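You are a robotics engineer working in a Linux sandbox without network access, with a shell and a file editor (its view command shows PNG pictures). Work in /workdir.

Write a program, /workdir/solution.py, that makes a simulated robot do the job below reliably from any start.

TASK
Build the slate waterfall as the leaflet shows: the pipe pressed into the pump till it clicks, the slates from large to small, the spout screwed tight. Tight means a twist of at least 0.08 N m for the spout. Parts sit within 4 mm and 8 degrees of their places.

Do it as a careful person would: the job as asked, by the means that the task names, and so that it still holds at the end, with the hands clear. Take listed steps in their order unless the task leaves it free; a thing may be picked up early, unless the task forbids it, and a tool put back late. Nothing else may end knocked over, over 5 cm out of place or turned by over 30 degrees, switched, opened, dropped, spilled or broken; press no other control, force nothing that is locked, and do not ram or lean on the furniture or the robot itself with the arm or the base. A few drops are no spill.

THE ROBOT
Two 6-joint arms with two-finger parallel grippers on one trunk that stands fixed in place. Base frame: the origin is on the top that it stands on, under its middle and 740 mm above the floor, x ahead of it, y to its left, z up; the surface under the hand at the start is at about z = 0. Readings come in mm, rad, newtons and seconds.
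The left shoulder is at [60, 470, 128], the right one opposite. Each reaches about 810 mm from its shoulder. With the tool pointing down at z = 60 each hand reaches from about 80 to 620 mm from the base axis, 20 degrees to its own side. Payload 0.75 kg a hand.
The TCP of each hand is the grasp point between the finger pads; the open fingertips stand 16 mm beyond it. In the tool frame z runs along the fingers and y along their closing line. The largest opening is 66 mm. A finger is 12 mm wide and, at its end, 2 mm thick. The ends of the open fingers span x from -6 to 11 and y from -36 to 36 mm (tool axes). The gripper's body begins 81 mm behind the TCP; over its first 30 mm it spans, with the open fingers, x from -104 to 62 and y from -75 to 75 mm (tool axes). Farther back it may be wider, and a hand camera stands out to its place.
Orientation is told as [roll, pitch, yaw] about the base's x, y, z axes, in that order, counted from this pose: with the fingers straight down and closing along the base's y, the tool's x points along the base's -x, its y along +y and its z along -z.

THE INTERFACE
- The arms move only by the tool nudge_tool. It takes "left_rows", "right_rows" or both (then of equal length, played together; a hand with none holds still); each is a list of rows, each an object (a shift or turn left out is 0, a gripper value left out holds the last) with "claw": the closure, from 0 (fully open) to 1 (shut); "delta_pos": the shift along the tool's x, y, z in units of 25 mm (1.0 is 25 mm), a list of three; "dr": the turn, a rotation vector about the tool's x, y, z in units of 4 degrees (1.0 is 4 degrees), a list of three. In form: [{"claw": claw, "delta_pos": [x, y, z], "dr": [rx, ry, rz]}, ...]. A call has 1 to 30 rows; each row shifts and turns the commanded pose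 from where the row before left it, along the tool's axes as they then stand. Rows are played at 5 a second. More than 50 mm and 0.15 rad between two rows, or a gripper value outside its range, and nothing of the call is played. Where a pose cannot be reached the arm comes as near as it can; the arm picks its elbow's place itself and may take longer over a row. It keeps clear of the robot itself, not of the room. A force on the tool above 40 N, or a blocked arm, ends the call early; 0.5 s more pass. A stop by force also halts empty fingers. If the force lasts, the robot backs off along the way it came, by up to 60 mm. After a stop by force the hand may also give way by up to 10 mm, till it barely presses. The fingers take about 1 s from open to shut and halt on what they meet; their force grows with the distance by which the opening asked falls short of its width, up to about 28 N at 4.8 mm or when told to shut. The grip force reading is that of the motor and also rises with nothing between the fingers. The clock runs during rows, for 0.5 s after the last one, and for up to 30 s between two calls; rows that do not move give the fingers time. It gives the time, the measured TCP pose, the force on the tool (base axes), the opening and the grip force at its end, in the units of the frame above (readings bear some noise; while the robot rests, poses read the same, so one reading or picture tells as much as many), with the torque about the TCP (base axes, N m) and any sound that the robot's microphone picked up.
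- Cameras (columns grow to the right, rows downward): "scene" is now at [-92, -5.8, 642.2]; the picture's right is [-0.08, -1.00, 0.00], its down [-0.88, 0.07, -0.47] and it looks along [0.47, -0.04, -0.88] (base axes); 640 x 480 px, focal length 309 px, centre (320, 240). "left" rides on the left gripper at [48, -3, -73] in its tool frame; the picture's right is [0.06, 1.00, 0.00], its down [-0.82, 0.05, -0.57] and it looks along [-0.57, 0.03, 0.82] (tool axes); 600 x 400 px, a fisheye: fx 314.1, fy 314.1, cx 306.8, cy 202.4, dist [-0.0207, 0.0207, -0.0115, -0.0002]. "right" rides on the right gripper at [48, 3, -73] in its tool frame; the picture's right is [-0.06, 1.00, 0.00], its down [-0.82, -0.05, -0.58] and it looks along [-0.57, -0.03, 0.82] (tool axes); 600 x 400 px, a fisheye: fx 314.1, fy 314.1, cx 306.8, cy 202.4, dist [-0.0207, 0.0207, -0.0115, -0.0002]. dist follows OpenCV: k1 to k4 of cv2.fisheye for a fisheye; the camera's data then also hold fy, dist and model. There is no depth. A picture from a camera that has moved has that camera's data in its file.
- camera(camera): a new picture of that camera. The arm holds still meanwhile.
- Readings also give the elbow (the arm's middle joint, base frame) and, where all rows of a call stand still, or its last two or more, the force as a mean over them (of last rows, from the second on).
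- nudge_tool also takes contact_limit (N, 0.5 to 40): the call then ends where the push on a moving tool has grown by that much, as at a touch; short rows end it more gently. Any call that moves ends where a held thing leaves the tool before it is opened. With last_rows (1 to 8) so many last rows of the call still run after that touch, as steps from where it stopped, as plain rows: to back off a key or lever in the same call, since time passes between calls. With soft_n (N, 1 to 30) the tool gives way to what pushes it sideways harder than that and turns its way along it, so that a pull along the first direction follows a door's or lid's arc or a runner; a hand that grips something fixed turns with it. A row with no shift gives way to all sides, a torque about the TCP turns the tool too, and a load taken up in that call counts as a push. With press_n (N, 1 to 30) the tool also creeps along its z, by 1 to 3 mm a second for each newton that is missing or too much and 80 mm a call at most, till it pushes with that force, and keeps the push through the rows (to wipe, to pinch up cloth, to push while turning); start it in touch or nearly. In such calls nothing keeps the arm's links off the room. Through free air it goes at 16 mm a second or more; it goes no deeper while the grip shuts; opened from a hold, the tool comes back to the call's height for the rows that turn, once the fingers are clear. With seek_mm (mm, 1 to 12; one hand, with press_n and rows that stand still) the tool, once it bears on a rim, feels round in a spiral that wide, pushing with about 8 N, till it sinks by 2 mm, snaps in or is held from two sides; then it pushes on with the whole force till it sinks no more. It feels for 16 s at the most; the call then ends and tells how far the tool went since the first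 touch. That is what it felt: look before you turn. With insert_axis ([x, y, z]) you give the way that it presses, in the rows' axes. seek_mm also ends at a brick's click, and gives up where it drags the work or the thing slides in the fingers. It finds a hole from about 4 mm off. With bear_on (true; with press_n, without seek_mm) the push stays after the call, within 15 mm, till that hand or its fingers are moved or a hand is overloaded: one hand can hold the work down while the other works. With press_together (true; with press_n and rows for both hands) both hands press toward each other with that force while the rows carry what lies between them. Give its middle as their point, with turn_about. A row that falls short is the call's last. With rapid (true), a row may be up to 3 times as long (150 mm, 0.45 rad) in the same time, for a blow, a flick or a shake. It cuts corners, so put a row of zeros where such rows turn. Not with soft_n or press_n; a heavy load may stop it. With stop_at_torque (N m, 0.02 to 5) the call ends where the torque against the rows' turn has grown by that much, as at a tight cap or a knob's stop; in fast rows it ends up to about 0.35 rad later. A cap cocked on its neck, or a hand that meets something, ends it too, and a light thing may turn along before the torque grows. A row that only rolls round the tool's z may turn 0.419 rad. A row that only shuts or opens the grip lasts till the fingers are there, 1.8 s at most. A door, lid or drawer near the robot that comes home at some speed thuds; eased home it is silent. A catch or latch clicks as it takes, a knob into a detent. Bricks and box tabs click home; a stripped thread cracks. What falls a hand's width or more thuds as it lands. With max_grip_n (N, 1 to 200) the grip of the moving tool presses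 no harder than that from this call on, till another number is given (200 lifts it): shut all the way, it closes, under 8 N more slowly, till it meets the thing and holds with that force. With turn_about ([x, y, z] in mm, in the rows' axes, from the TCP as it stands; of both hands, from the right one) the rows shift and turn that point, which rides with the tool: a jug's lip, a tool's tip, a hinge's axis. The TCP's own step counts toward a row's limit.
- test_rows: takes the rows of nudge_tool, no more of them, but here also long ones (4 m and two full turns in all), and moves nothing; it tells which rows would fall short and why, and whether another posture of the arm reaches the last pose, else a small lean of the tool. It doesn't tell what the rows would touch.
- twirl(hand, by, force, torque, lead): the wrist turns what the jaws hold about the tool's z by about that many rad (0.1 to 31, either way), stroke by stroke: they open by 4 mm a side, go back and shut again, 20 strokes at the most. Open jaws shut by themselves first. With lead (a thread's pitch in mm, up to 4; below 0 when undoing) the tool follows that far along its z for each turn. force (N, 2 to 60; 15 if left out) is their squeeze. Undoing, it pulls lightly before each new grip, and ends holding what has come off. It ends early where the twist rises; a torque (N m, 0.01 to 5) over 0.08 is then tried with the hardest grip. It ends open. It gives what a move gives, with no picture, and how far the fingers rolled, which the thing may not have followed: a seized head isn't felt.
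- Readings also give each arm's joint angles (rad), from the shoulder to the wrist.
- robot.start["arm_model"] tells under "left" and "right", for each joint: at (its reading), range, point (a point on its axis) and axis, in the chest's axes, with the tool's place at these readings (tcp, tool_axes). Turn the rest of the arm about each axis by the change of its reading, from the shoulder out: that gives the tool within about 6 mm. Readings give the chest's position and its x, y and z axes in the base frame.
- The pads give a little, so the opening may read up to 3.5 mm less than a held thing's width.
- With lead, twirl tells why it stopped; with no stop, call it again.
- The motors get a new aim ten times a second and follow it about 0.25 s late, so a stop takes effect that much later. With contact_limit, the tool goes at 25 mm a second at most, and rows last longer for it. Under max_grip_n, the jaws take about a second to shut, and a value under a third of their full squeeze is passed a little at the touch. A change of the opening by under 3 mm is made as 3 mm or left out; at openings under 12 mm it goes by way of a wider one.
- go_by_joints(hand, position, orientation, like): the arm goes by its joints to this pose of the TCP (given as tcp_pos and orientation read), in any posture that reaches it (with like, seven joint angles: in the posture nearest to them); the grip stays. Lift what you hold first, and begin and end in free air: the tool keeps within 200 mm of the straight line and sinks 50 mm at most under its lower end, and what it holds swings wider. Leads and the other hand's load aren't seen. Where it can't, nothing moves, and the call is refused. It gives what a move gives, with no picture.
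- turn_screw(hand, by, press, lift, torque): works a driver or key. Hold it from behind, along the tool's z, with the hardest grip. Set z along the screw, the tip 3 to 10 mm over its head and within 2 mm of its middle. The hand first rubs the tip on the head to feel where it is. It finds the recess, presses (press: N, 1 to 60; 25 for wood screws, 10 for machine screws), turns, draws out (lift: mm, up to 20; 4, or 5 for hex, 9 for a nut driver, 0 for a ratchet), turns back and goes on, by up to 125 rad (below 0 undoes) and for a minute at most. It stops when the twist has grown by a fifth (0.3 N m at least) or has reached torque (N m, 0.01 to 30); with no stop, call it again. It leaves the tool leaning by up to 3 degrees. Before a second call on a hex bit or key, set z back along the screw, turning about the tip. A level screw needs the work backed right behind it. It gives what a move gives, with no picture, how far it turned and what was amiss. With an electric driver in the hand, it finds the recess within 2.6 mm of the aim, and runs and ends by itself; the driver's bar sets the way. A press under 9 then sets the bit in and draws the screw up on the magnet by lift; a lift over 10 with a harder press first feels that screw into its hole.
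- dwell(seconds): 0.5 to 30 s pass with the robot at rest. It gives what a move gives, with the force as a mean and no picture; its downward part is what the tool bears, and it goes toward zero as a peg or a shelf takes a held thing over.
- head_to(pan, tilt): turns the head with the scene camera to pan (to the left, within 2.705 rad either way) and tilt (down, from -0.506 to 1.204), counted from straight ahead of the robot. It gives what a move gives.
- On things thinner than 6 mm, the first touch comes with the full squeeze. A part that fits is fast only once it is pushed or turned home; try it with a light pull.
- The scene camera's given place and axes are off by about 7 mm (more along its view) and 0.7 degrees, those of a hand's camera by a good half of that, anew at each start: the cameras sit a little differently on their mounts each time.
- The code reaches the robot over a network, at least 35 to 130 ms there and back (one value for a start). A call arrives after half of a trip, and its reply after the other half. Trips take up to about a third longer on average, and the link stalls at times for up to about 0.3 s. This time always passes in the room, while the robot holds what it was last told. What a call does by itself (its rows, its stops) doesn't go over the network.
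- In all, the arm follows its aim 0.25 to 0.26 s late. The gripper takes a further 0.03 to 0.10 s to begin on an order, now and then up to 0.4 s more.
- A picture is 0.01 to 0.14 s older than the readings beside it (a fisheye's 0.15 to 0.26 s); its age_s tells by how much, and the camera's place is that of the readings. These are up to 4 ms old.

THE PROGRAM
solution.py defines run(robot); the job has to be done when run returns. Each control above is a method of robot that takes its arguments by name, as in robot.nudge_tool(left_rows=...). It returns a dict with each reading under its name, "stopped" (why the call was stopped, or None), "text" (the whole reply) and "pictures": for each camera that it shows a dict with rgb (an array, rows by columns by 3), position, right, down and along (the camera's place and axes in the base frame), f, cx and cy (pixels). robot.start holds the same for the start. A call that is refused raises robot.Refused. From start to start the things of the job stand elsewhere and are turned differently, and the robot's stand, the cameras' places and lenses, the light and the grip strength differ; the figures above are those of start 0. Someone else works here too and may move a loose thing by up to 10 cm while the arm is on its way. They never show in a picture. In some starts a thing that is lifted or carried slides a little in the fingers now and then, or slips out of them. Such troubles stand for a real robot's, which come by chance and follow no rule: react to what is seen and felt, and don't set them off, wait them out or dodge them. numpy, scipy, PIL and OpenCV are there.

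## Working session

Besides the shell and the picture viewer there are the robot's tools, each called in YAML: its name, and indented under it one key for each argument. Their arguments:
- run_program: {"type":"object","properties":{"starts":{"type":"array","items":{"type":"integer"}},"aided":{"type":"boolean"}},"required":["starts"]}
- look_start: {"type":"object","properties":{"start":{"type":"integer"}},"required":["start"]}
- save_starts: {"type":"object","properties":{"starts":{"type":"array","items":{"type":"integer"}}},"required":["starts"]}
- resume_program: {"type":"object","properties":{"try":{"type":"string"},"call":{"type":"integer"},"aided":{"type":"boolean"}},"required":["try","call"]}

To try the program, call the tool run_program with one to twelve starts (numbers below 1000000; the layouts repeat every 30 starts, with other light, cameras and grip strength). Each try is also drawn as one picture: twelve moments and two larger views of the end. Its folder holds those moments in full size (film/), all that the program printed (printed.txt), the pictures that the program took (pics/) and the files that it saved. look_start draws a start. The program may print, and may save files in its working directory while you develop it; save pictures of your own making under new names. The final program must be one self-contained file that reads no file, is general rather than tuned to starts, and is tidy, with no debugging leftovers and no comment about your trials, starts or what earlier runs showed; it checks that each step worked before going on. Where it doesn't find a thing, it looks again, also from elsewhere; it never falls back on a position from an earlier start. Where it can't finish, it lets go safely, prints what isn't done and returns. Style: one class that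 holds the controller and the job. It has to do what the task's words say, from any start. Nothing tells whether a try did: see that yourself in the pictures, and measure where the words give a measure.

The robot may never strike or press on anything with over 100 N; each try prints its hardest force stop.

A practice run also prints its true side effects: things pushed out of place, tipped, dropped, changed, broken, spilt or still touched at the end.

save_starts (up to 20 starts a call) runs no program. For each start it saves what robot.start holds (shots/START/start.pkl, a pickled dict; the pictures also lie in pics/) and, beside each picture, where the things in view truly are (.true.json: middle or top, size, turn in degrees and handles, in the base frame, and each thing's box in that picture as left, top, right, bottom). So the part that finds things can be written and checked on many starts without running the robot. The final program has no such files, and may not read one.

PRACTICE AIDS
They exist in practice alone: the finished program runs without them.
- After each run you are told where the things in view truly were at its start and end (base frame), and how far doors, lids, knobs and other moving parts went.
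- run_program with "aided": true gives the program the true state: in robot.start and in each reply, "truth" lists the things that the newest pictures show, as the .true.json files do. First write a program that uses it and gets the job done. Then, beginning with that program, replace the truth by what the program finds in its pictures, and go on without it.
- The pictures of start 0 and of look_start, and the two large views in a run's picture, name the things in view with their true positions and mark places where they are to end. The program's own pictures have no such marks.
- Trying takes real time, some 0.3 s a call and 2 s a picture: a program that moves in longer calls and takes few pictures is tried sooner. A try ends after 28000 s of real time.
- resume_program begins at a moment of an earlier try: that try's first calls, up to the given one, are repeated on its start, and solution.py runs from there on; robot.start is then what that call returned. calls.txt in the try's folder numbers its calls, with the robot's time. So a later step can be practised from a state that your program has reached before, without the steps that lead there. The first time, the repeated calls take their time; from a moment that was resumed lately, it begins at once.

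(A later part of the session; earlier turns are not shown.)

View /workdir/view/a.png

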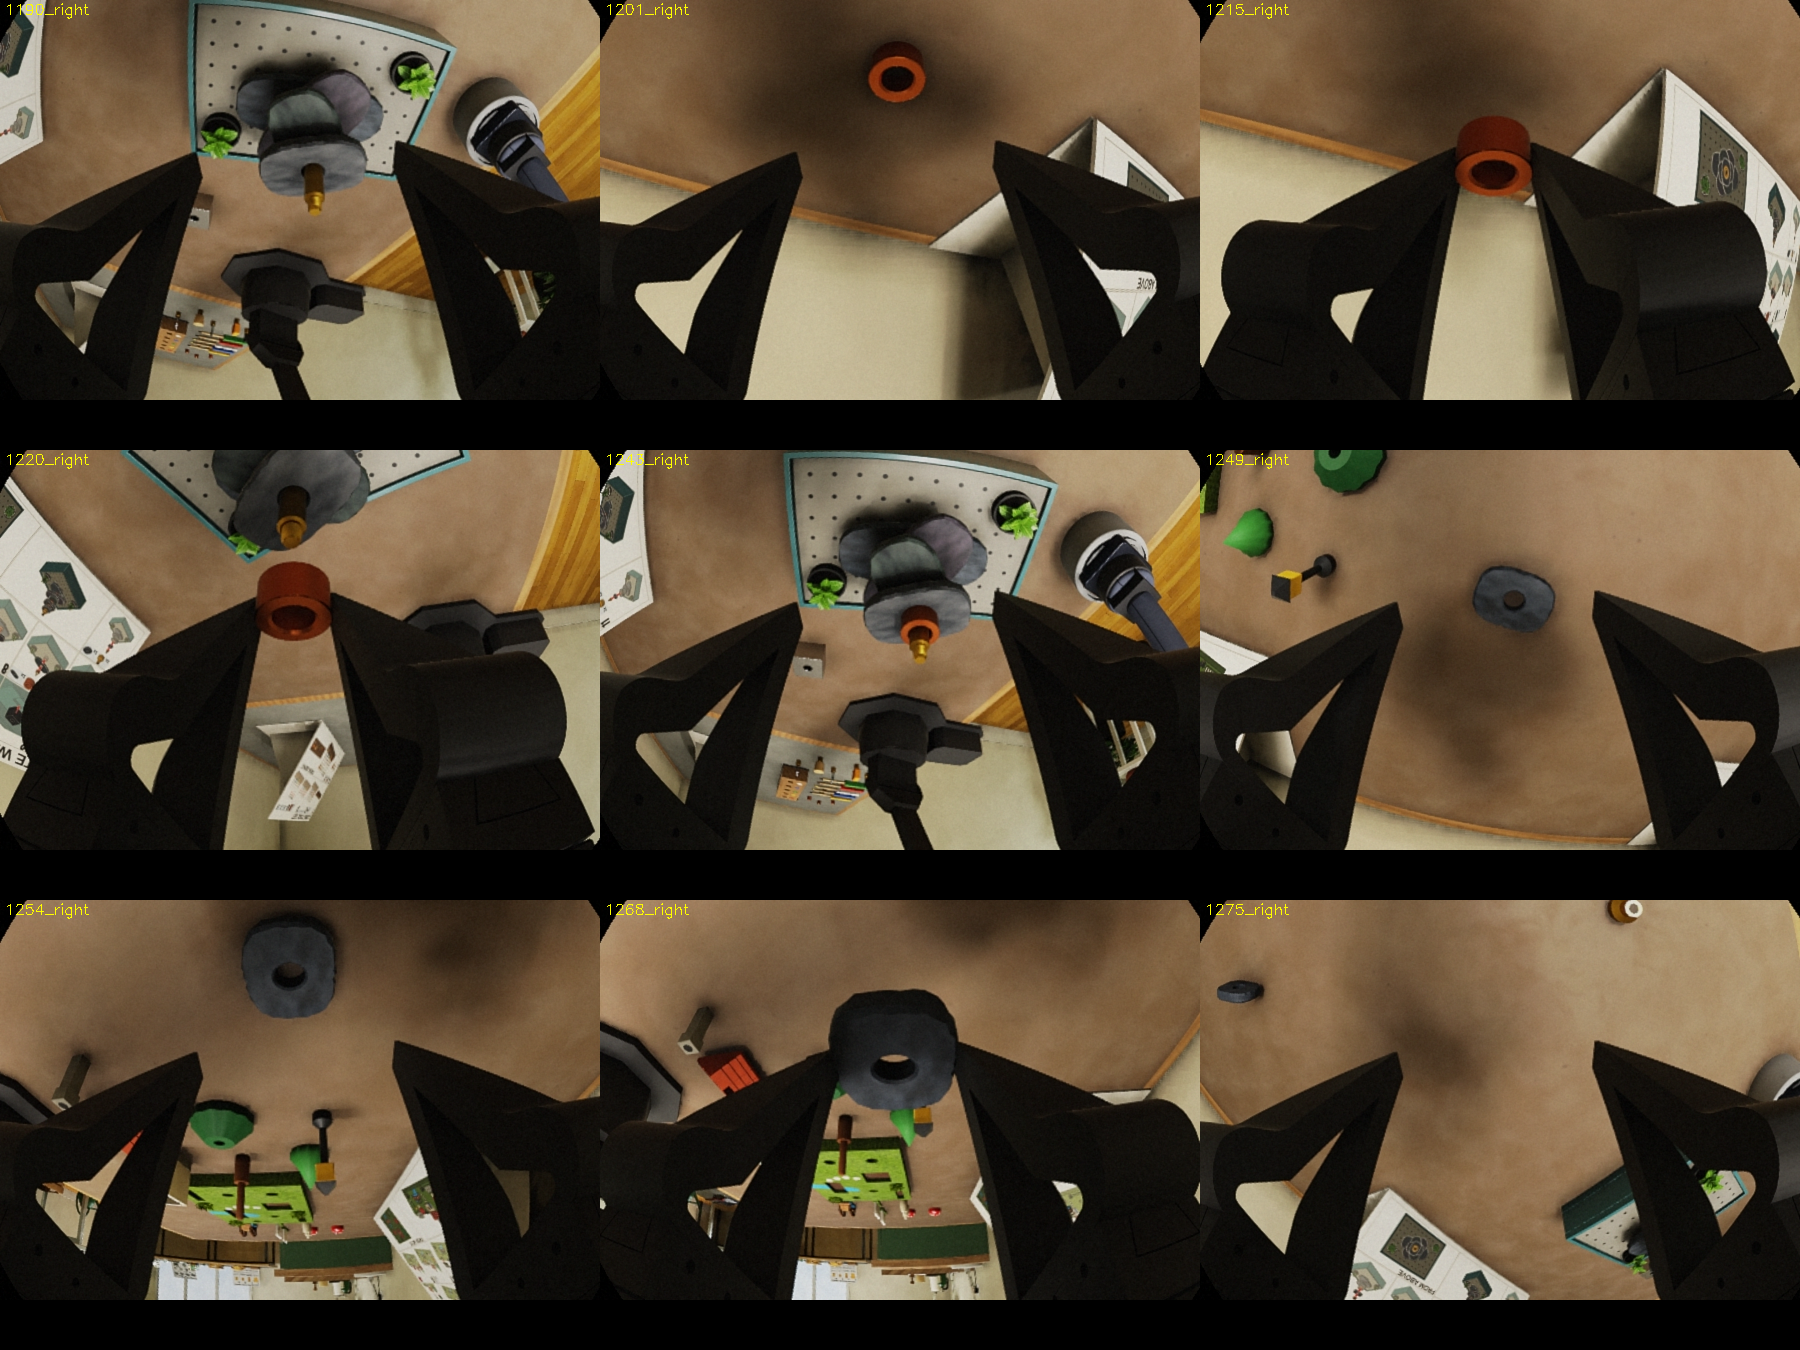

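```bash
cd /workdir; wc -l src/*.py; grep -n "def " src/g_job.py; cat runs/089_start369/printed.txt; grep -v "nudge_tool$\|test_rows$\|dwell$\|camera$\|go_by_joints$\|head_to$" runs/089_start369/calls.txt | head -20
```

```text
   235 src/a_math.py
   217 src/b_edges.py
   206 src/c_parts.py
   157 src/d_find.py
    59 src/e_adjust.py
   107 src/f_space.py
  1369 src/g_job.py
  2350 total
32:def leanings(pose):
38:def doubts(thing):
48:def resists(twists):
56:    def __init__(self, robot):
75:    def note(self, reply):
86:    def call(self, control, **arguments):
93:    def tool(self, hand):
96:    def joints_for(self, hand, pose):
106:    def allowed(q):
109:    def rows_along(self, hand, poses):
115:    def play(self, hand, path):
130:    def accepted(self, hand, path, opening):
143:    def sweep(self, hand, corners, pace=1.0):
158:    def rezero(self, hand):
166:    def set_opening(self, hand, opening, **options):
170:    def slide(self, hand, pose, pace=0.7):
182:    def steer(self, hand, pose, point=(0, 0, 0), held_up=math.inf):
196:    def begin_steering(self, hand):
202:    def screens(self, *without):
208:    def obstacles(self, *without):
211:    def clearance(self, hand, path, boxes, balls, floor=-100.0):
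217:    def balls(self, hand):
221:    def route(self, hand, goal):
242:    def travel(self, hand, goal):
256:    def park(self, hand):
264:    def picture(self, hand):
278:    def look(self, hand, point, options):
298:    def look_down(self, hand, point, distance):
305:    def look_aslant(self, hand, point, distance, side):
314:    def survey(self):
333:    def mark_strangers(self, view):
344:    def locate_leaflets(self, views):
353:    def locate_basin(self, hint):
365:    def lose_basin(self, trouble):
369:    def wanted(self, kind):
372:    def add_hints(self, views, corners=TABLE, kinds=KIT):
383:    def sort_hints(self):
391:    def at_hand(self, kind):
394:    def forget(self, thing, kinds=SHAPES):
398:    def nearer_hand(self, point):
401:    def find(self, kind):
412:    def searches(self, kind):
426:    def scan(self, point, kind):
433:    def confirm(self, hand, thing):
462:    def recognise(self, view, thing, reach, swivel):
470:    def resolve(self, thing, kinds):
479:    def best_fit(self, views, shape, thing, starts, spread):
485:    def sight_basin(self, view, pose, reach):
494:    def repose(self, view):
499:    def calibrate(self, hand):
530:    def move_work(self, pose):
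536:    def part(self, kind):
539:    def inspect(self, hand):
571:    def measure(self, views, thing):
588:    def opening_for(self, hand, path, grip, boxes):
597:    def shaft(self, hand, tool, height):
602:    def access(self, hand, kind, pose, grip, top, boxes, carried=True):
618:    def best_pick(self, hand, thing, grip):
625:    def crowding(self, thing, pose, grip):
637:    def best_place(self, hand, step, grip, pose=None, top=None):
644:    def surroundings(self, step):
650:    def hover_height(step):
653:    def goal(self, step):
662:    def on_pipe(self, pose):
668:    def cheapest(self, hold, pick, place=lambda hand, grip: (0, None)):
683:    def plan_direct(self, thing, step):
687:    def free_spots(self, thing, kinds):
703:    def plan_relay(self, thing, step):
706:        def pick(hand, grip):
729:    def plan_drag(self, slate):
738:            def pull(hand, grip):
751:    def approach(self, thing, plan, top):
753:        def tool(rise):
769:    def sight_closely(self, view, thing):
780:    def open_round(self, hand, tool, grip, thing):
786:    def shut(self, hand, grip, kind):
792:    def pick(self, thing, plan, top=TRAVEL_HEIGHT):
808:    def drag(self, slate, plan):
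818:    def plan_regrip(self, thing, hold, top, **placing):
820:        def pick(hand, grip):
831:    def check_hold(self, hand, free=True):
844:        def fitted(pose, spread, reaches=(10, 7, 5, 3, 2, 2)):
865:    def held_pose(self, hand):
868:    def rise(self, hand, height):
871:    def let_go(self, hand, thing, top):
880:    def regard_as(self, hand, kind):
886:    def carry(self, hand, pose):
893:    def check_guide(self, hand, view, guide):
906:    def steer_held(self, hand, pose, held_up=math.inf):
910:    def lower(self, hand, course, heights):
921:    def enter(self, hand, course, step):
942:    def sight_foot(self, hand, excess):
953:    def insert(self, hand, step, goal):
955:        def course(height):
970:    def seated(self, hand, step):
974:    def ease_in(self, hand, step, goal):
986:    def place(self, hand, step):
1009:    def put_down(self, hand, pose):
1011:        def course(height):
1031:    def set_aside(self, hand):
1045:    def press_home(self, pipe):
1064:    def plan_stroke(self, hand, axis):
1078:    def swing(self, hand, poses, first, last):
1083:    def stroke(self, hand, poses, grip=None, friction=0.0):
1104:    def tighten(self, spout):
1134:    def is_down(spout):
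1137:    def leans(self, spout):
1141:    def straighten(self, spout):
1160:    def fasten(self, spout):
1174:    def turn_back(self, slate):
1189:    def fetch(self, step):
1217:    def review(self, thing):
1229:    def landed(self, step):
1244:    def complete(self, step):
1267:    def align(self, slate):
1276:    def retreat(self, hand):
1286:    def recover(self):
1309:    def persist(self, action, *arguments):
1322:    def begin(self):
1329:    def give_up(self, hand):
1340:    def withdraw(self):
1350:    def build(self):
1368:def run(robot):
The waterfall is built.
```

```bash
cd /workdir; sed -n 1,420p src/g_job.py
```

```text
# ---------------------------------------------------------------- the job
# A check that fails raises a RuntimeError. After any trouble the hands are freed and the step is tried again.

PARKED = {hand: backward(hand, make_pose((115, side * 665, 300), tool_axes(side * 1.3)))
          for hand, side in zip(HANDS, (1, -1))}
SCENE_PANS = (-0.4, 0.05, 0.5)
CLUTTER_HEIGHT = 70
TRAVEL_HEIGHT = 100
CALIBRATION_VIEWS = ((0, 60, 330), (0, 85, 300), (-60, 65, 300), (60, 65, 300), (0, 42, 280), (-115, 70, 280),
                     (115, 70, 280), (-85, 45, 260), (85, 45, 260), (30, 40, 380), (-30, 40, 380), (0, 70, 400),
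                     (0, 35, 450), (-40, 50, 330), (40, 50, 330), (160, 65, 280), (25, 35, 300), (-25, 35, 300),
                     (20, 50, 420), (-20, 50, 420), (40, 26, 350), (-20, 26, 430), (0, 26, 300), (0, 35, 360),
                     (0, 40, 480, 35), (0, 40, 480, -35), (0, 28, 420, 35), (0, 28, 420, -35), (25, 28, 480),
                     (-25, 28, 480), (0, 45, 520), (10, 35, 380, 25), (-10, 35, 380, -25))
TAP_OFFSETS = np.array([math.sqrt(k) * (turn(2, 2.4 * k) @ (1, 0, 0)) * (0.5, 0.35, 0) for k in range(30)])
SINKS = [upright(0, 0, z) for z in (0, -4, -8, 4)]
SHIFTS = [upright(5, 0), upright(-5, 0),
          *(upright(0, 0, 0, angle) for size in np.radians([3, 6, 10, 16]) for angle in (size, -size))]
SWINGS = [upright(0, 0, 8) @ make_pose(rotation=turn(1, angle)) @ upright(0, 0, -8)
          for size in (0.12, 0.26, 0.4, 0.55) for angle in (size, -size)]
PAD = np.array([2.5, 0, 11])
PUSHES = (8, 15, 20, 25, 30)
STROKE_LEANS = np.radians([0, 10, 18, 26, 34, 42])
STROKE_STEP = math.radians(4)
STRIDE = 3
MOST_TURN = 6 * 2 * math.pi
ATTEMPTS = 7


def leanings(pose):
    """The ways in which the pipe may lean from this foot."""
    return [make_pose(pose[:3, 3], from_rotvec([*lean, 0]) @ turn(2, yaw_of(pose)))
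            for lean in [(0, 0), *circle(0.04, count=6), *circle(0.08, count=12)]]


def doubts(thing):
    """What one view leaves open, as poses to start from and a spread: how the pipe leans in its stand,
    or how far along its length, and which way round, a fallen part lies."""
    shape = SHAPES[thing.kind]
    if thing.kind == "pipe":
        return leanings(thing.pose), [1, 1, 0, 0.03, 0.03, 0]
    return [thing.pose @ upright(share * shape.size[0], 0, 0, yaw) for share in np.linspace(-0.25, 0.25, 11)
            for yaw in (0, math.pi)], slide_spread(shape)


def resists(twists):
    """Whether the last few twists, noisy as they are, show a thread that is well tight."""
    return any(sum(twists[-count:]) > 0.09 + 0.09 * count for count in (1, 2, 3))


class Builder:
    """Drives the two arms and builds the waterfall."""

    def __init__(self, robot):
        self.robot = robot
        self.random = np.random.default_rng(0)
        self.arms = {hand: Record(calibration=np.zeros(len(CALIBRATION_SPREAD)), sightings=[], held=None, parked=False)
                     for hand in HANDS}
        self.clicked = self.tight = False
        self.basin_lost = True
        self.note(robot.start)
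        for hand, arm in self.arms.items():
            arm.aim = arm.q
            arm.mount = inverse(forward(hand, arm.q)) @ make_view(robot.start["pictures"][hand]).pose
        self.leaflets, self.stands, self.hints, self.refuted, self.loose, self.built = [], [], [], [], [], []
        self.basin = self.sighted_by = self.plan = self.lost_at = None
        self.overviews, self.setbacks, self.remarks, self.tested = [], [], [], {}
        self.regions = dict.fromkeys(KIT, TABLE)
        self.wall = wall_behind(upright(470, 0))

    # ------------------------------------------------------------ readings and moves

    def note(self, reply):
        self.clicked |= any(sound in str(reply.get("heard")) for sound in ("snap", "click"))
        for hand, arm in self.arms.items():
            axes = Rotation.from_euler("xyz", reply[f"{hand}_orientation"]).as_matrix() @ TOOL_DOWN
            coarse = np.delete(reply[f"{hand}_joint angles"], 2) * JOINT_SIGN[hand]
            fine = backward(hand, make_pose(reply[f"{hand}_tcp_pos"], axes))
            arm.q = fine if fine is not None and np.abs(fine - coarse).max() < 0.01 else coarse
            arm.opening, arm.force = reply[f"{hand}_grip_width"], np.array(reply[f"{hand}_contact_force"])
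            arm.twist = -axes[:, 2] @ reply[f"{hand}_moment"]
        return reply

    def call(self, control, **arguments):
        """Uses one of the robot's controls and notes the readings that it gives."""
        try:
            return self.note(getattr(self.robot, control)(**arguments))
        except self.robot.Refused as refusal:
            raise RuntimeError(f"the robot refused {control}: {refusal}") from None

    def tool(self, hand):
        return make_pose(*true_tool(hand, self.arms[hand].q, self.arms[hand].calibration))

    def joints_for(self, hand, pose):
        """The motor readings that truly put the tool at this pose, or None if the arm can't take it."""
        calibration = self.arms[hand].calibration
        q = backward(hand, inverse(base_error(hand, calibration)) @ pose)
        if q is None:
            return None
        q = q - joint_errors(q - calibration[:6], calibration)
        return q if self.allowed(q) else None

    @staticmethod
    def allowed(q):
        return bool(((q > JOINT_LOW) & (q < JOINT_HIGH)).all())

    def rows_along(self, hand, poses):
        """The rows that take the commanded pose through these poses."""
        poses = [forward(hand, self.arms[hand].aim), *poses]
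        return [{"delta_pos": (step[:3, 3] / 25).tolist(), "dr": (to_rotvec(step[:3, :3]) / math.radians(4)).tolist()}
                for step in (inverse(before) @ after for before, after in zip(poses, poses[1:]))]

    def play(self, hand, path):
        """Sends the arm through a list of joint vectors, one for each row; too long a step gets more rows."""
        arm, poses = self.arms[hand], []
        for before, after in zip([arm.aim, *path], path):
            step = inverse(forward(hand, before)) @ forward(hand, after)
            count = int(max(norm(step[:3, 3]) / 42, norm(to_rotvec(step[:3, :3])) / 0.125)) + 1
            poses += [forward(hand, q) for q in np.linspace(before, after, count + 1)[1:]]
        rows, arm.parked = self.rows_along(hand, poses), False
        for first in range(0, len(rows), 30):
            reply = self.call("nudge_tool", **{f"{hand}_rows": rows[first:first + 30]})
            if reply["stopped"] or "would meet" in reply["text"]:
                arm.aim = arm.q
                raise RuntimeError(f"the {hand} arm was stopped: {reply['stopped'] or 'too near to the robot'}")
        arm.aim = path[-1]

    def accepted(self, hand, path, opening):
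        """Asks the robot whether it would go down along this path of joint vectors, given from the bottom up."""
        key = (hand, *np.round(path[0], 2), round(opening))
        if key not in self.tested:
            joints = [*np.linspace(self.arms[hand].aim, path[-1], 10)[1:], *path[::-1]]
            rows = [dict(row, claw=1 - opening / FULL_OPENING)
                    for row in self.rows_along(hand, [forward(hand, q) for q in joints])]
            try:
                self.tested[key] = "fall short" not in self.robot.test_rows(**{f"{hand}_rows": rows})["text"]
            except self.robot.Refused:
                return False
        return self.tested[key]

    def sweep(self, hand, corners, pace=1.0):
        """Moves smoothly through joint vectors, straight from one to the next, and comes to rest."""
        corners = np.array([self.arms[hand].q, *corners])
        fine = np.vstack([corners[:1], *(np.linspace(a, b, 12)[1:] for a, b in zip(corners, corners[1:]))])
        tcp, axes = chain(hand, fine)[2:]
        swivels = norm(to_rotvec(axes[1:] @ axes[:-1].transpose(0, 2, 1)))
        effort = np.maximum(norm(np.diff(tcp, axis=0)) / 33, swivels / 0.1)
        along = np.r_[0, np.cumsum(effort + 1e-6)] / pace
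        speeds = np.minimum(1, 0.35 * np.arange(1, math.ceil(along[-1]) + 4))
        speeds = np.minimum(speeds, speeds[::-1])
        marks = np.r_[0, np.cumsum(speeds) / speeds.sum()] * along[-1]
        path = np.stack([np.interp(marks, along, joint) for joint in fine.T], 1)
        aims = path[1:] + lead(hand, path[1:], way_of(np.diff(path, axis=0)))
        self.play(hand, [*aims, aims[-1]])

    def rezero(self, hand):
        """Sets the commanded pose anew, since rows only tell steps from it."""
        aim = self.arms[hand].aim
        pose = forward(hand, aim)
        orientation = Rotation.from_matrix(pose[:3, :3] @ TOOL_DOWN).as_euler("xyz")
        self.call("go_by_joints", hand=hand, position=pose[:3, 3].tolist(), orientation=orientation.tolist(),
                  like=np.insert(aim * JOINT_SIGN[hand], 2, 0).tolist())

    def set_opening(self, hand, opening, **options):
        row = {"claw": float(np.clip(1 - opening / FULL_OPENING, 0, 1))}
        self.call("nudge_tool", **{f"{hand}_rows": [row, row]}, **options)

    def slide(self, hand, pose, pace=0.7):
        """Moves the tool along a straight line."""
        start = self.tool(hand)
        swivel = to_rotvec(pose[:3, :3] @ start[:3, :3].T)
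        count = int(norm(pose[:3, 3] - start[:3, 3]) // 15) + 1
        path = [self.joints_for(hand, make_pose(start[:3, 3] + share * (pose - start)[:3, 3],
                                                from_rotvec(share * swivel) @ start[:3, :3]))
                for share in np.arange(1, count + 1) / count]
        if any(q is None for q in path):
            raise RuntimeError(f"the {hand} arm can't reach along its line")
        self.sweep(hand, path, pace)

    def steer(self, hand, pose, point=(0, 0, 0), held_up=math.inf):
        """One small, exact step toward a pose; tells by how much `point` of the tool has missed its place.
        If that stays less than `held_up` too high, what each joint lacks trims its lead for further steps."""
        arm, goal = self.arms[hand], self.joints_for(hand, pose)
        if goal is None:
            raise RuntimeError(f"the {hand} arm can't reach its goal")
        way = way_of(goal - arm.q)
        shares = np.array([1 + way, 1 - way]) / 2
        self.play(hand, [goal + lead(hand, goal, way) + (shares * arm.trim).sum(0)])
        miss = apply(self.tool(hand), point) - apply(pose, point)
        if miss[2] < held_up:
            arm.trim += 0.35 * shares * np.clip(goal - arm.q, -0.008, 0.008)
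        return miss

    def begin_steering(self, hand):
        self.rezero(hand)
        self.arms[hand].trim = np.zeros((2, 6))

    # ------------------------------------------------------------ free space

    def screens(self, *without):
        """The boxes of all known things but these."""
        things = [thing for thing in (*self.leaflets, *self.stands, *self.loose, *self.built)
                  if not any(thing is x for x in without)]
        return [box for thing in things for box in boxes_of(thing, any(thing is x for x in self.loose))]

    def obstacles(self, *without):
        return [*FIXTURES, self.wall, *self.screens(*without)]

    def clearance(self, hand, path, boxes, balls, floor=-100.0):
        """For each joint vector, how far the arm keeps from the boxes and above the floor."""
        path = np.atleast_2d(path)
        centres, radii = arm_balls(hand, path + joint_errors(path, self.arms[hand].calibration), balls)
        return np.minimum(gaps(centres, radii, boxes), centres[..., 2] - radii - floor).min(1)

    def balls(self, hand):
        arm = self.arms[hand]
        return np.vstack([hand_balls(arm.opening)] + ([balls_of(arm.held.kind, arm.held.pose)] if arm.held else []))

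    def route(self, hand, goal):
        """Joint vectors to pass on the way to the goal, well clear of everything; None if there is no such way."""
        start, boxes, balls = self.arms[hand].q, self.obstacles(), self.balls(hand)
        ends = self.clearance(hand, [start, goal], boxes, balls, CLUTTER_HEIGHT)
        if ends[1] < 8:
            return None
        for attempt in range(80):
            shares = ([], [0.5], [0.15, 0.85])[min(attempt, 2 - attempt % 2)]
            middles = [start + (goal - start) * share for share in shares]
            lift = self.random.uniform(0, 0.6) * np.array([0, -1, 0, 0, 0.6, 0])
            corners = np.array([start, *(q + lift + self.random.normal(size=6) * attempt / 250 for q in middles), goal])
            if not self.allowed(corners[1:]):
                continue
            path = np.vstack([np.linspace(a, b, int(np.abs(b - a).max() / 0.05) + 3)
                              for a, b in zip(corners, corners[1:])])
            along = np.r_[0, np.cumsum(norm(np.diff(chain(hand, path)[2], axis=0)))]
            needed = np.minimum(np.minimum(ends[0] - 3 + 0.15 * along, ends[1] - 3 + 0.15 * (along[-1] - along)), 28)
            if (self.clearance(hand, path, boxes, balls, CLUTTER_HEIGHT) >= needed).all():
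                return corners[1:]
        return None

    def travel(self, hand, goal):
        """Takes the arm to these joint angles, the other one being parked. Tells whether there was a way."""
        if goal is None:
            return False
        corners = self.route(hand, goal)
        if corners is None:
            return False
        if goal is not PARKED[hand]:
            self.park(OTHER[hand])
        self.sweep(hand, corners, 0.85 if self.arms[hand].held else 1.0)
        if np.abs(self.arms[hand].q - goal).max() > 0.05:
            self.rezero(hand)
        return True

    def park(self, hand):
        if not self.arms[hand].parked:
            if not self.travel(hand, PARKED[hand]):
                raise RuntimeError(f"the {hand} arm finds no way to its rest")
            self.arms[hand].parked = True

    # ------------------------------------------------------------ pictures

    def picture(self, hand):
        arm = self.arms[hand]
        self.call("dwell", seconds=0.5)
        view = make_view(self.robot.camera(camera=hand)["pictures"][hand])
        fine = backward(hand, view.pose @ inverse(arm.mount))
        arm.q = fine if fine is not None and np.abs(fine - arm.q).max() < 0.01 else arm.q
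        view.hand, view.q, view.mount = hand, arm.q, arm.mount
        view.pose = true_mount(arm.mount, arm.calibration)
        for side in (1, -1):
            hide(view, (FINGER_CORNERS + (0, arm.opening / 2, 0)) * (1, side, 1), 3 if arm.sightings else 15)
        view.pose = self.tool(hand) @ view.pose
        hide_robot(view, self.arms)
        return view

    def look(self, hand, point, options):
        """A picture of a point from the first of the options that the arm can take; None if it can take none.
        Each is the azimuth from the arm's own direction and the elevation in degrees, the distance, and perhaps
        an angle by which the camera aims past the point."""
        arm = self.arms[hand]
        eye = true_mount(arm.mount, arm.calibration)[:3, 3]
        outward = math.atan2(*(point - SHOULDER[hand])[1::-1])
        for option in options:
            azimuth, elevation, distance, past = (*option, 0)[:4]
            heading, slope = outward + math.radians(azimuth), math.radians(elevation)
            axes = tool_axes(heading + math.radians(past), math.radians(65 + abs(past) / 3) - slope)
            sight = turn(2, heading) @ (math.cos(slope), 0, -math.sin(slope))
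            q = self.joints_for(hand, make_pose(point - distance * sight - axes @ eye, axes))
            if q is not None and self.clearance(hand, q, self.obstacles(), self.balls(hand), CLUTTER_HEIGHT)[0] > 22 \
                    and self.travel(hand, q):
                if arm.held is None and arm.opening < FULL_OPENING - 4:
                    self.set_opening(hand, FULL_OPENING)
                return self.picture(hand)
        return None

    def look_down(self, hand, point, distance):
        """A picture from above, a little different each time."""
        aside, higher = self.random.uniform(-1, 1, 2) * (15, 5)
        options = [(azimuth + aside, elevation + higher, distance + extra) for elevation in (70, 60, 80, 50, 42)
                   for extra in (0, 50, 110) for azimuth in (0, 50, -50, 100, -100, 150, -150)]
        return self.look(hand, point, options)

    def look_aslant(self, hand, point, distance, side):
        """A picture from one side, a little different each time."""
        aside, higher = self.random.uniform(-1, 1, 2) * (7, 3)
        options = [(side * azimuth + aside, elevation + higher, distance + extra) for extra in (0, 40, 90)
                   for elevation in (50, 42, 60, 35) for azimuth in (45, 65, 30, 90, 15, 120)]
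        return self.look(hand, point, options)

    # ------------------------------------------------------------ finding things

    def survey(self):
        """Takes stock of the table with the scene camera."""
        for hand in HANDS:
            self.park(hand)
        views = []
        for pan in SCENE_PANS:
            self.call("head_to", pan=pan, tilt=1.0)
            self.call("dwell", seconds=0.5)
            views.append(make_view(self.robot.camera(camera="scene")["pictures"]["scene"]))
            hide_robot(views[-1], self.arms)
        if not self.leaflets:
            self.locate_leaflets(views)
        self.add_hints(views)
        if self.basin_lost:
            self.locate_basin(max(gather(views, "basin"), key=lambda hint: hint.score, default=None))
        self.overviews = views
        for view in views:
            self.mark_strangers(view)

    def mark_strangers(self, view):
        """Notes for each pixel whether it shows, or lies next to, something that isn't known."""
        unexplained = Record(lens=view.lens, pose=view.pose, free=clutter(view))
        for box in (*FEET, *self.screens(), make_box(self.basin.pose, SHAPES["basin"].size)):
            half = 1.08 * (box.half + box.rounding) + (10, 10, 1)
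            unit = prism(circle(2, count=12) if box.cylinder else rectangle(2, 2), -1, 1)
            hide(unexplained, apply(inverse(box.frame), unit * half))
        speck = np.ones((5, 5) if view.hand else (1, 1))
        solid = cv2.erode(cv2.morphologyEx(unexplained.free, cv2.MORPH_CLOSE, speck), speck)
        view.strangers = cv2.dilate(solid, np.ones((13, 13) if view.hand else (5, 5)))

    def locate_leaflets(self, views):
        """Finds the job's leaflet, which stands before the wall, and those of the kits to either side."""
        for corners in [(400, -350), (640, 550)], [(400, -1200), (640, -450)], [(230, 700), (480, 1250)]:
            hint = max(gather(views, "leaflet", corners), key=lambda hint: hint.score, default=None)
            if hint and hint.score > 0.3:
                self.leaflets.append(hint)
                if corners[0][1] < 0 < corners[1][1]:
                    self.wall = wall_behind(hint.pose)

    def locate_basin(self, hint):
        """Takes the best hint for the basin, at first or after it has been moved."""
        if hint and hint.score > 0.45:
            if self.basin is None:
                self.basin = Record(kind="basin", pose=hint.pose, step=None)
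                self.built.append(self.basin)
            self.move_work(nearest_stance("basin", hint.pose, self.basin.pose))
            self.sort_hints()
        elif self.basin is None:
            raise RuntimeError("the basin wasn't found")
        self.basin_lost = False

    def lose_basin(self, trouble):
        self.basin_lost, self.sighted_by = True, None
        raise RuntimeError(trouble)

    def wanted(self, kind):
        return KIT[standing(kind)] - sum(thing.kind == standing(kind) for thing in self.built)

    def add_hints(self, views, corners=TABLE, kinds=KIT):
        """Notes where the parts that are still wanted may be, each looked for in its own region."""
        for view in views:
            for leaflet in self.leaflets:
                hide(view, apply(leaflet.pose, LEAFLET_CORNERS), 1)
        for kind, region in self.regions.items():
            if standing(kind) in kinds and self.wanted(kind):
                self.hints += [hint for hint in gather(views, kind, np.clip(corners, *region))
                               if sum(old.kind == kind and apart(hint, old) < 20 for old in self.refuted) < 2]
        self.sort_hints()

    def sort_hints(self):
        """Takes the best hints that don't contradict each other for the loose things."""
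        self.loose = []
        for hint in sorted(self.hints, key=lambda hint: -hint.score):
            if hint.score > 0.45 and len(self.at_hand(standing(hint.kind))) < self.wanted(hint.kind) \
                    and not any(overlap(hint, thing) for thing in self.loose + self.built):
                self.loose.append(hint)

    def at_hand(self, kind):
        return [thing for thing in self.loose if standing(thing.kind) == kind]

    def forget(self, thing, kinds=SHAPES):
        self.hints = [hint for hint in self.hints if hint.kind not in kinds or apart(hint, thing) > 20]
        self.sort_hints()

    def nearer_hand(self, point):
        return min(HANDS, key=lambda hand: norm(point[:2] - SHOULDER[hand][:2]))

    def find(self, kind):
        """A loose thing of this kind, confirmed from close by. Looks again, and from elsewhere, as needed."""
        searches = self.searches(kind)
        while True:
            if self.at_hand(kind):
                thing = max(self.at_hand(kind), key=lambda thing: thing.score)
                if self.confirm(self.nearer_hand(thing.pose[:3, 3]), thing):
                    return thing
            elif not next(searches, False):
                raise RuntimeError(f"no {kind} was found")

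    def searches(self, kind):
        """Each turn of this generator looks for hints in one more way; the last gives weaker hints their chance."""
        self.survey()
        yield True
        beyond = self.basin.pose[:2, 3] * (1, 1.2) + (130, 0)
        for x, y in [beyond, (130, 660), (230, 470), (230, -470), (380, 620), (400, 330), (150, 220), (150, -220),
                     (400, -250), (600, -250), (400, 0), (600, 330), (420, -500), (100, 0), (130, -640)]:
            self.scan(np.array([min(x, 560), y, 0.0]), kind)
            yield True
```

```bash
cd /workdir; sed -n 420,830p src/g_job.py
```

```text
            yield True
        for hint in self.hints:
            hint.score += 0.12 * (standing(hint.kind) == kind)
        self.sort_hints()
        yield True

    def scan(self, point, kind):
        """Looks for parts of one kind round a point of the table."""
        self.calibrate(self.nearer_hand(point))
        view = self.look_down(self.nearer_hand(point), point, 290)
        if view:
            self.add_hints([view], point[:2] + [[-260], [260]], [kind])

    def confirm(self, hand, thing):
        """Looks at a thing from close by and corrects its pose. If it isn't there, what is there is noted instead."""
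        self.calibrate(hand)
        shape, kinds = SHAPES[thing.kind], [kind for kind in self.regions if standing(kind) == standing(thing.kind)]
        point, distance = apply(thing.pose, 0.6 * shape.size[2] * UP), 180 + 0.5 * max(shape.size)
        side = self.random.choice((1, -1))
        aslant = thing.kind in ("pump", "pipe", "cup", *FALLEN)
        view = self.look_aslant(hand, point, distance, side) if aslant else None
        view = view or self.look_down(hand, point, distance)
        found, thing.views = view and self.recognise(view, thing, 22, 180), [view] if view else []
        if found and standing(thing.kind) == "pump":
            thing.views += filter(None, [self.look_aslant(hand, point, distance, -side),
                                         self.look_down(hand, point, distance)])
            thing.kind, thing.pose = tell_face(thing.views, thing.pose, self.screens(thing))
        elif found and (thing.kind == "pipe" or len(kinds) > 1):
            thing.views += filter(None, [self.look_aslant(hand, point, distance, -side)])
            found = self.resolve(thing, [] if "pipe" in kinds else kinds)
        if found:
            for other in self.loose:
                if other is not thing and apart(other, thing) < 220:
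                    self.recognise(view, other, 16, 12)
            for view in thing.views:
                self.mark_strangers(view)
        else:
            self.refuted.append(Record(kind=thing.kind, pose=thing.pose))
            self.forget(thing, [thing.kind])
            self.add_hints(thing.views[:1], thing.pose[:2, 3] + [[-140], [140]])
        return found

    def recognise(self, view, thing, reach, swivel):
        """Corrects a thing's pose if the view shows it within `reach` mm and `swivel` degrees of that pose."""
        alike = likeness(beside_table(view), SHAPES[thing.kind])
        found = locate(view, thing.kind, thing.pose, reach, swivel, alike, self.screens(thing))
        if found.score > 0.5:
            thing.pose, thing.score = found.pose, 1 + found.score
        return found.score > 0.5

    def resolve(self, thing, kinds):
        """Settles from all of a thing's views what one leaves open, and as which of these kinds it lies."""
        guesses = [thing, *(locate(view, kind, thing.pose, 22, 180, likeness(beside_table(view), SHAPES[kind]))
                            for kind in kinds for view in thing.views)]
        result, thing.kind = max(((self.best_fit(thing.views, SHAPES[guess.kind], thing, *doubts(guess)), guess.kind)
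                                  for guess in guesses), key=lambda option: option[0].support)
        thing.pose = result.pose
        return thing.kind == "pipe" or result.support > 0.55

    def best_fit(self, views, shape, thing, starts, spread):
        return max((fit(views, shape, start, spread, (6, 4, 3, 2, 2), self.screens(thing)) for start in starts),
                   key=lambda result: result.support)

    # ------------------------------------------------------------ calibration and the work in progress

    def sight_basin(self, view, pose, reach):
        """The best fit of the basin near this pose, in a view whose own pose is in doubt."""
        shape, screens, results = SHAPES["basin"], self.screens(self.basin), []
        for share in (-0.045, -0.015, 0.015, 0.045):
            start = shifted(pose, share * (pose[:3, 3] - view.pose[:3, 3]))
            start = search(view, shape, start, reach, np.radians(np.arange(-6, 7, 2)), motion="swing")
            results.append(fit([view], shape, start, [30, 30, 15, 0.05, 0.05, 0.1], (6, 4, 3, 2, 2), screens))
        return max(results, key=lambda result: result.support)

    def repose(self, view):
        """Gives a hand's view the pose that follows from the calibration as it now stands."""
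        arm = self.arms[view.hand]
        view.pose = make_pose(*true_tool(view.hand, view.q, arm.calibration)) @ true_mount(arm.mount, arm.calibration)

    def calibrate(self, hand):
        """Finds the errors of an arm's joints and of its camera's mount from views of the basin, once."""
        arm = self.arms[hand]
        if arm.sightings:
            return
        site, views, sightings = make_site(self.basin.pose, 1.5 if self.sighted_by else 15), [], []
        arm.calibration[:] = 0
        for option in CALIBRATION_VIEWS:
            view = self.look(hand, apply(upright(*site.place), 30 * UP), [option]) if len(views) < 9 else None
            result = view and self.sight_basin(view, upright(*site.place), 30 if len(views) > 1 else 60)
            if result and result.support > 0.62 and result.seen > 0.4:
                views.append(view)
                sightings.append(make_sighting(result.matches[0], site))
                adjust(sightings, arm.calibration)
        for index, view in enumerate(views):
            self.repose(view)
            result = fit([view], SHAPES["basin"], upright(*site.place), [5, 5, 5, 0.02, 0.02, 0.02], (4, 3, 2, 2),
                         self.screens(self.basin))
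            if result.support > 0.62:
                sightings[index] = make_sighting(result.matches[0], site)
        while len(sightings) >= 5:
            errors = adjust(sightings, arm.calibration)
            if max(errors) < 0.7:
                arm.sightings = sightings
                if self.sighted_by is None:
                    self.move_work(upright(*site.place))
                return
            del sightings[np.argmax(errors)]
        arm.calibration[:] = 0
        self.lose_basin(f"the {hand} hand's views of the basin don't agree")

    def move_work(self, pose):
        """Gives the basin a new pose, and all that is built in it."""
        change = pose @ inverse(self.basin.pose)
        for thing in self.built:
            thing.pose = pose if thing is self.basin else change @ thing.pose

    def part(self, kind):
        return next((thing for thing in self.built if thing.kind == kind), None)

    def inspect(self, hand):
        """Two views of the work from different sides. They update the basin, the calibration and the pipe."""
        self.calibrate(hand)
        arm, shape, pipe = self.arms[hand], SHAPES["basin"], self.part("pipe")
        point, distance = (apply(self.basin.pose, 130 * UP), 215) if pipe else (apply(self.basin.pose, 35 * UP), 210)
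        views = []
        for side in (1, -1):
            view = self.look_aslant(hand, point, distance, side)
            if view is None:
                raise RuntimeError(f"the {hand} hand can't get a view of the basin")
            views.append(view)
        starts = [search(view, shape, self.basin.pose, 12, np.radians([-2, -1, 0, 1, 2])) for view in views]
        results = [fit(views, shape, start, slide_spread(shape), screens=self.screens(self.basin))
                   for start in (self.basin.pose, *starts)]
        self.move_work(max(results, key=lambda result: result.support).pose)
        site = make_site(self.basin.pose)
        results = [fit([view], shape, self.basin.pose, [2, 2, 2, 0.01, 0.01, 0.01], screens=self.screens(self.basin))
                   for view in views]
        if min(result.support for result in results) < 0.55:
            self.lose_basin("the basin isn't where it was")
        arm.sightings += [make_sighting(result.matches[0], site) for result in results]
        adjust(arm.sightings, arm.calibration)
        self.move_work(upright(*site.place))
        for view in views:
            self.repose(view)
        self.sighted_by = hand
        watched = ("pump",) if not pipe else ("deck", SLATES[-1]) if self.part("spout") else ("deck", "pipe")
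        for thing in self.built[1:]:
            thing.views = []
            if thing is self.built[-1] or thing.kind in watched:
                self.measure(views, thing)

    def measure(self, views, thing):
        """Fits a built part, starting from its place, and notes whether it is seen there."""
        shape = SHAPES.get(f"built {thing.kind}", SHAPES[thing.kind])
        starts = [nearest_stance(thing.kind, self.goal(thing.step), thing.pose)]
        spread = [2, 2, 2, 0.02, 0.02, 0 if shape.round else 0.3 if thing.kind in SLATES else 0.08]
        if thing.kind == "pipe":
            starts, spread = leanings(starts[0]), [0.7, 0.7, 0.7, 0.03, 0.03, 0]
        if thing.kind in SLATES:
            starts = [starts[0] @ upright(0, 0, 0, yaw) for yaw in np.linspace(-1.5, 1.5, 21)]
        if thing.kind == "spout":
            starts = [search(view, shape, shifted(starts[0], rise * UP), 14) for rise in (0, 2.5, 5) for view in views]
        result = self.best_fit(views, shape, thing, starts, spread)
        thing.support, thing.seen, thing.views = result.support, result.support > 0.45, views
        thing.pose = result.pose if thing.seen else starts[0]

    # ------------------------------------------------------------ choosing a grip

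    def opening_for(self, hand, path, grip, boxes):
        """How wide the fingers may open round a part along this path, and how far the arm then keeps from the boxes."""
        for spare in (16, 11, 7):
            opening = min(grip.width + spare, FULL_OPENING) if grip.width else 0
            gap = self.clearance(hand, path, boxes, hand_balls(opening)).min()
            if gap > 3 or gap < -5:
                break
        return opening, gap

    def shaft(self, hand, tool, height):
        """The joint vectors from just under this pose of the tool up by `height`; None if the arm can't take them."""
        path = [self.joints_for(hand, shifted(tool, rise * UP)) for rise in np.linspace(-3, height, 4)]
        return None if any(q is None for q in path) else np.array(path)

    def access(self, hand, kind, pose, grip, top, boxes, carried=True):
        """The cost of coming straight down from height `top` to a part at `pose`; infinite if that can't be done."""
        path = self.shaft(hand, pose @ grip.pose, top - pose[2, 3]) if grip.pose[2, 2] < -0.6 else None
        if path is None:
            return math.inf
        opening, gap = self.opening_for(hand, path, grip, boxes)
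        balls = np.vstack([hand_balls(opening), balls_of(kind, inverse(grip.pose))]) if carried else hand_balls(opening)
        room = gaps(*arm_balls(hand, path, hand_balls(opening)), GUARDS).min()
        if gap < 0.5 or room < -15 or self.clearance(hand, path[-1], boxes, balls)[0] < 10:
            return math.inf
        if room < 28 and not self.accepted(hand, path, min(opening + 6, FULL_OPENING)):
            return math.inf
        stretch = max(0, 0.9 - path[:, 2].min()) * 3 + max(0, 0.55 - path[:, 4].min()) * 4
        strain = stretch + norm(path[0, [3, 5]] * (0.35, 0.18))
        return 10 / (gap + 1.5) + 8 / max(opening - grip.width, 4) - 0.5 + strain + 0.08 * max(0, 15 - room)

    def best_pick(self, hand, thing, grip):
        """The cheapest (cost, stance) for taking a loose thing with this grip."""
        boxes = self.obstacles(thing)
        options = [(self.access(hand, thing.kind, pose, grip, TRAVEL_HEIGHT, boxes) + self.crowding(thing, pose, grip),
                    pose) for pose in stances(thing.kind, thing.pose)]
        return min(options, key=lambda option: option[0])

    def crowding(self, thing, pose, grip):
        """A cost for unknown things that show where the hand would come down; close views count the most."""
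        balls = hand_balls(min(grip.width + 16, FULL_OPENING))
        points = apply(pose @ grip.pose, balls[:, :3])[:, None] + (balls[:, 3, None, None] + 3) * UNDERSIDE
        points = points[points[..., 2] < CLUTTER_HEIGHT]
        strange, shown = np.zeros(len(points)), 0.05
        for view in (*getattr(thing, "views", ()), *self.overviews):
            uv = pixels(view, points)
            weight = sample(view.free, uv) * (1 if view.hand else 0.1)
            strange, shown = strange + weight * sample(view.strangers, uv), shown + weight
        return 1.5 * np.sort(strange / shown * np.minimum(1, (CLUTTER_HEIGHT - points[:, 2]) / 30))[-6:].sum()

    def best_place(self, hand, step, grip, pose=None, top=None):
        """The cheapest (cost, stance) for setting a part in its place with this grip, or for gripping it at `pose`."""
        boxes, carried, top = self.surroundings(step), pose is None, top or self.hover_height(step)
        pose = shifted(self.goal(step), (step.rest - step.place[2, 3]) * UP) if carried else pose
        return min(((self.access(hand, step.kind, stance, grip, top, boxes, carried), stance)
                    for stance in stances(step.kind, pose)), key=lambda option: option[0])

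    def surroundings(self, step):
        """What the hand has to keep clear of at a part's place."""
        beside = ("basin", "cup") if step.kind in ("pipe", "spout") else ("basin", "cup", "pipe", "spout")
        return self.obstacles(*(thing for thing in self.built if thing.kind not in beside or thing.step is step))

    @staticmethod
    def hover_height(step):
        return PIPE_TOP + 25 if step.guide == "pipe" else TRAVEL_HEIGHT + 20 * (step.kind == "cup")

    def goal(self, step):
        """Where a part is to end: over the middle of its guide, and turned with the basin."""
        base = self.part("deck").pose if step.guide == "deck" else self.basin.pose
        goal = upright(*base[:2, 3], 0, yaw_of(base)) @ step.place
        if step.guide == "pump":
            pump = self.part("pump").pose
            goal = upright(*apply(pump, 34 * UP)[:2], goal[2, 3], yaw_of(pump))
        return self.on_pipe(goal) if step.guide == "pipe" else goal

    def on_pipe(self, pose):
        """The pose, shifted sideways onto the pipe's axis."""
        pipe = self.part("pipe").pose
        along = np.clip((pose[2, 3] + 5 - pipe[2, 3]) / pipe[2, 2], 0, 158)
        return make_pose(np.r_[apply(pipe, along * UP)[:2], pose[2, 3]], pose[:3, :3])

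    def cheapest(self, hold, pick, place=lambda hand, grip: (0, None)):
        """The best hand and grip, given what the pick and the placing cost with each; None if none will do.
        Hands and leans that have had trouble in this step count as dearer."""
        best = None
        for hand, way, lean in itertools.product(HANDS, hold.ways, hold.leans):
            grip = make_grip(hold, lean, *way)
            troubled = [plan.grip.lean for plan in self.setbacks if plan and plan.hand == hand]
            bias = grip.cost + 0.3 * (hand != self.sighted_by) + 0.4 * len(troubled) + 0.6 * troubled.count(lean) ** 2
            pick_cost, start = pick(hand, grip)
            if pick_cost + bias < (best.cost if best else math.inf):
                place_cost, end = place(hand, grip)
                if pick_cost + place_cost + bias < (best.cost if best else math.inf):
                    best = Record(cost=pick_cost + place_cost + bias, hand=hand, grip=grip, start=start, end=end)
        return best

    def plan_direct(self, thing, step):
        return self.cheapest(HOLDS[thing.kind], lambda hand, grip: self.best_pick(hand, thing, grip),
                             lambda hand, grip: self.best_place(hand, step, rolled(grip, thing.kind, step.kind)))

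    def free_spots(self, thing, kinds):
        """Places on the table that are clear of everything and near to both arms, the best first.
        Each is given as the ways in which the thing may lie there, as one of these kinds."""
        boxes, radius = self.obstacles(thing), math.hypot(*SHAPES[thing.kind].size[:2]) / 2
        spots = table_grid(25, [(75, -325), (450, 326)])
        room = gaps(spots + 12 * UP, radius, boxes + [make_box(self.basin.pose, SHAPES["basin"].size)])
        reach = np.max([norm(spots[:, :2] - SHOULDER[hand][:2]) for hand in HANDS], axis=0)
        strewn = sum(sample(blur(view.strangers, 0.25 * radius + 3), pixels(view, spots)) for view in self.overviews)
        merit = np.where(room > 20, np.minimum(room, 70) - 0.3 * reach - 50 * strewn, -math.inf)
        for _ in range(8):
            if merit.max() > -math.inf:
                spot = spots[merit.argmax()]
                merit[norm(spots - spot) < 70] = -math.inf
                yield [Record(kind=kind, pose=upright(*spot, yaw)) for kind in kinds
                       for yaw in np.radians(np.arange(0, 360 / SHAPES[kind].symmetry, 45))]

    def plan_relay(self, thing, step):
        """A move to a free spot on the table from which the thing can be taken to its place.
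        A fallen part may be turned toward standing on the way."""
        def pick(hand, grip):
            return self.best_pick(hand, thing, grip)

        best, hold = None, HOLDS[thing.kind]
        usual = self.cheapest(hold, pick)
        cramped = not usual or usual.cost > 5
        makeshift = cramped and thing.kind in MAKESHIFTS and self.cheapest(MAKESHIFTS[thing.kind], pick)
        if makeshift and (not usual or makeshift.cost + 2 < usual.cost):
            hold = MAKESHIFTS[thing.kind]
        kinds = [kind for kind in dict.fromkeys([righter(thing.kind), thing.kind]) if kind != "pipe"]
        for spot in self.free_spots(thing, kinds) if usual or makeshift else ():
            for there in spot:
                first = self.cheapest(hold, pick, lambda hand, grip: self.best_pick(
                    hand, there, rolled(grip, thing.kind, there.kind)))
                if first:
                    second = self.plan_direct(there, step)
                    first.cost += min(second.cost if second else math.inf, DETOURS.get(there.kind, math.inf))
                    if first.cost < (best.cost if best else math.inf):
                        best, best.kind = first, there.kind
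            if best and best.cost < 6:
                break
        return best

    def plan_drag(self, slate):
        """A straight pull, with the shut fingertips in a slate's hole, to where there is more room round it."""
        boxes, points, options = self.obstacles(slate), balls_of(slate.kind, slate.pose)[:, :3], []
        for way in level(np.vstack([circle(2 * length, count=16) for length in (70, 120)]), 0):
            end, room = slate.pose[:3, 3] + way, gaps(points + np.linspace((0, 0, 0), way, 7)[:, None], 0, boxes).min(1)
            if room.min() > min(room[0], 6) - 1 and end[0] > 40:
                reach = max(norm(end[:2] - SHOULDER[hand][:2]) for hand in HANDS)
                options.append((min(room[-1], gaps(end, 0, GUARDS) - 30, 50) - 0.1 * (reach + norm(way)), way))
        for _, way in sorted(options, key=lambda option: -option[0])[:6]:
            def pull(hand, grip):
                return min(((sum(self.access(hand, slate.kind, pose, grip, TRAVEL_HEIGHT, boxes, False)
                                 for pose in (stance, shifted(stance, way))), stance)
                            for stance in stances(slate.kind, slate.pose)), key=lambda option: option[0])

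            plan = self.cheapest(HOOK, pull)
            if plan:
                plan.end = shifted(plan.start, way)
                return plan
        return None

    # ------------------------------------------------------------ taking hold

    def approach(self, thing, plan, top):
        """Brings the open fingers down round a thing, from where it would hang at height `top`. Returns its stance."""
        def tool(rise):
            return thing.pose @ upright(0, 0, rise) @ stance @ plan.grip.pose

        hand, self.plan, stance = plan.hand, plan, inverse(thing.pose) @ plan.start
        lift = top - plan.start[2, 3]
        if not any(self.travel(hand, self.joints_for(hand, tool(lift + extra))) for extra in (0, 30, 60)):
            raise RuntimeError(f"the {hand} arm finds no way to the {thing.kind}")
        self.slide(hand, tool(52))
        self.begin_steering(hand)
        self.sight_closely(self.picture(hand), thing)
        self.open_round(hand, tool(0), plan.grip, thing)
        for rise in (40, 30, 22, 15, 9, 4, 0):
            if self.steer(hand, tool(rise), PAD)[2] > 4 and self.arms[hand].force[2] > 7:
                raise RuntimeError(f"the fingers met something on their way to the {thing.kind}")
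        return thing.pose @ stance

    def sight_closely(self, view, thing):
        """Corrects a thing's pose by a view from just over it, together with its earlier views if they agree."""
        shape, wobble = SHAPES[thing.kind], 0.02 * (thing.kind == "pipe")
        spread = np.array([3, 3, 1.5, wobble, wobble, 0 if shape.round else 0.05])
        starts = [thing.pose, search(view, shape, thing.pose, 7)]
        joint = self.best_fit([*thing.views, view], shape, thing, starts, spread)
        alone = self.best_fit([view], shape, thing, starts, spread * (1, 1, 0.4, 0.3, 0.3, 1))
        if alone.support < 0.4:
            raise RuntimeError(f"the {thing.kind} isn't where it was")
        thing.pose = joint.pose if joint.matches[-1].agree.mean() > alone.support - 0.1 else alone.pose

    def open_round(self, hand, tool, grip, thing):
        """Opens the fingers as wide as is safe round a thing, for the tool at this pose and above it."""
        step, path = getattr(thing, "step", None), self.shaft(hand, tool, 50)
        boxes = self.surroundings(step) if step else self.obstacles(thing)
        self.set_opening(hand, self.opening_for(hand, self.arms[hand].q if path is None else path, grip, boxes)[0])

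    def shut(self, hand, grip, kind):
        self.set_opening(hand, 0, max_grip_n=grip.squeeze)
        self.call("dwell", seconds=0.7)
        if not max(min(grip.width, SHAPES[kind].size[1]) - 7, 2) < self.arms[hand].opening < grip.width + 4:
            raise RuntimeError(f"the fingers didn't get the {kind}")

    def pick(self, thing, plan, top=TRAVEL_HEIGHT):
        """Takes a thing and lifts it to height `top`."""
        hand, arm = plan.hand, self.arms[plan.hand]
        stance = self.approach(thing, plan, max(top, thing.pose[2, 3] + 52))
        self.shut(hand, plan.grip, thing.kind)
        arm.held = Record(kind=thing.kind, pose=inverse(self.tool(hand)) @ stance, width=arm.opening, grip=plan.grip,
                          support=None)
        arm.held.pose[1, 3] = inverse(plan.grip.pose)[1, 3]
        if thing.kind == "pipe":
            self.clicked = False
            self.stands = [Record(kind="stand", pose=upright(*stance[:2, 3], 0, yaw_of(stance)))]
        self.built = [other for other in self.built if other is not thing]
        self.forget(thing)
        self.rise(hand, top - thing.pose[2, 3])
        self.check_hold(hand)

    def drag(self, slate, plan):
        """Hooks the shut fingertips into a slate's hole and pulls it over the table."""
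        start = self.approach(slate, plan, TRAVEL_HEIGHT) @ plan.grip.pose
        way = (plan.end - plan.start)[:3, 3] * (1, 1, 0)
        for step in np.linspace((0, 0, 0), way, int(norm(way) / 6))[1:]:
            if norm(self.steer(plan.hand, shifted(start, step), PAD)[:2]) > 6:
                raise RuntimeError(f"the {slate.kind} doesn't follow the pull")
            slate.pose[:2, 3] = plan.start[:2, 3] + step[:2]
        self.rise(plan.hand, TRAVEL_HEIGHT)

    def plan_regrip(self, thing, hold, top, **placing):
        """A plan for gripping a part that is built in, with a hand that has inspected it."""
        def pick(hand, grip):
            return self.best_place(hand, thing.step, grip, thing.pose, top)

        plan = self.cheapest(HOLDS[hold], pick, **placing)
        if plan is None:
            raise RuntimeError(f"no hand can reach the {thing.kind} in its place")
        if plan.hand != self.sighted_by:
            self.inspect(plan.hand)
            plan.start = nearest_stance(thing.kind, thing.pose, plan.start)
        return plan
```

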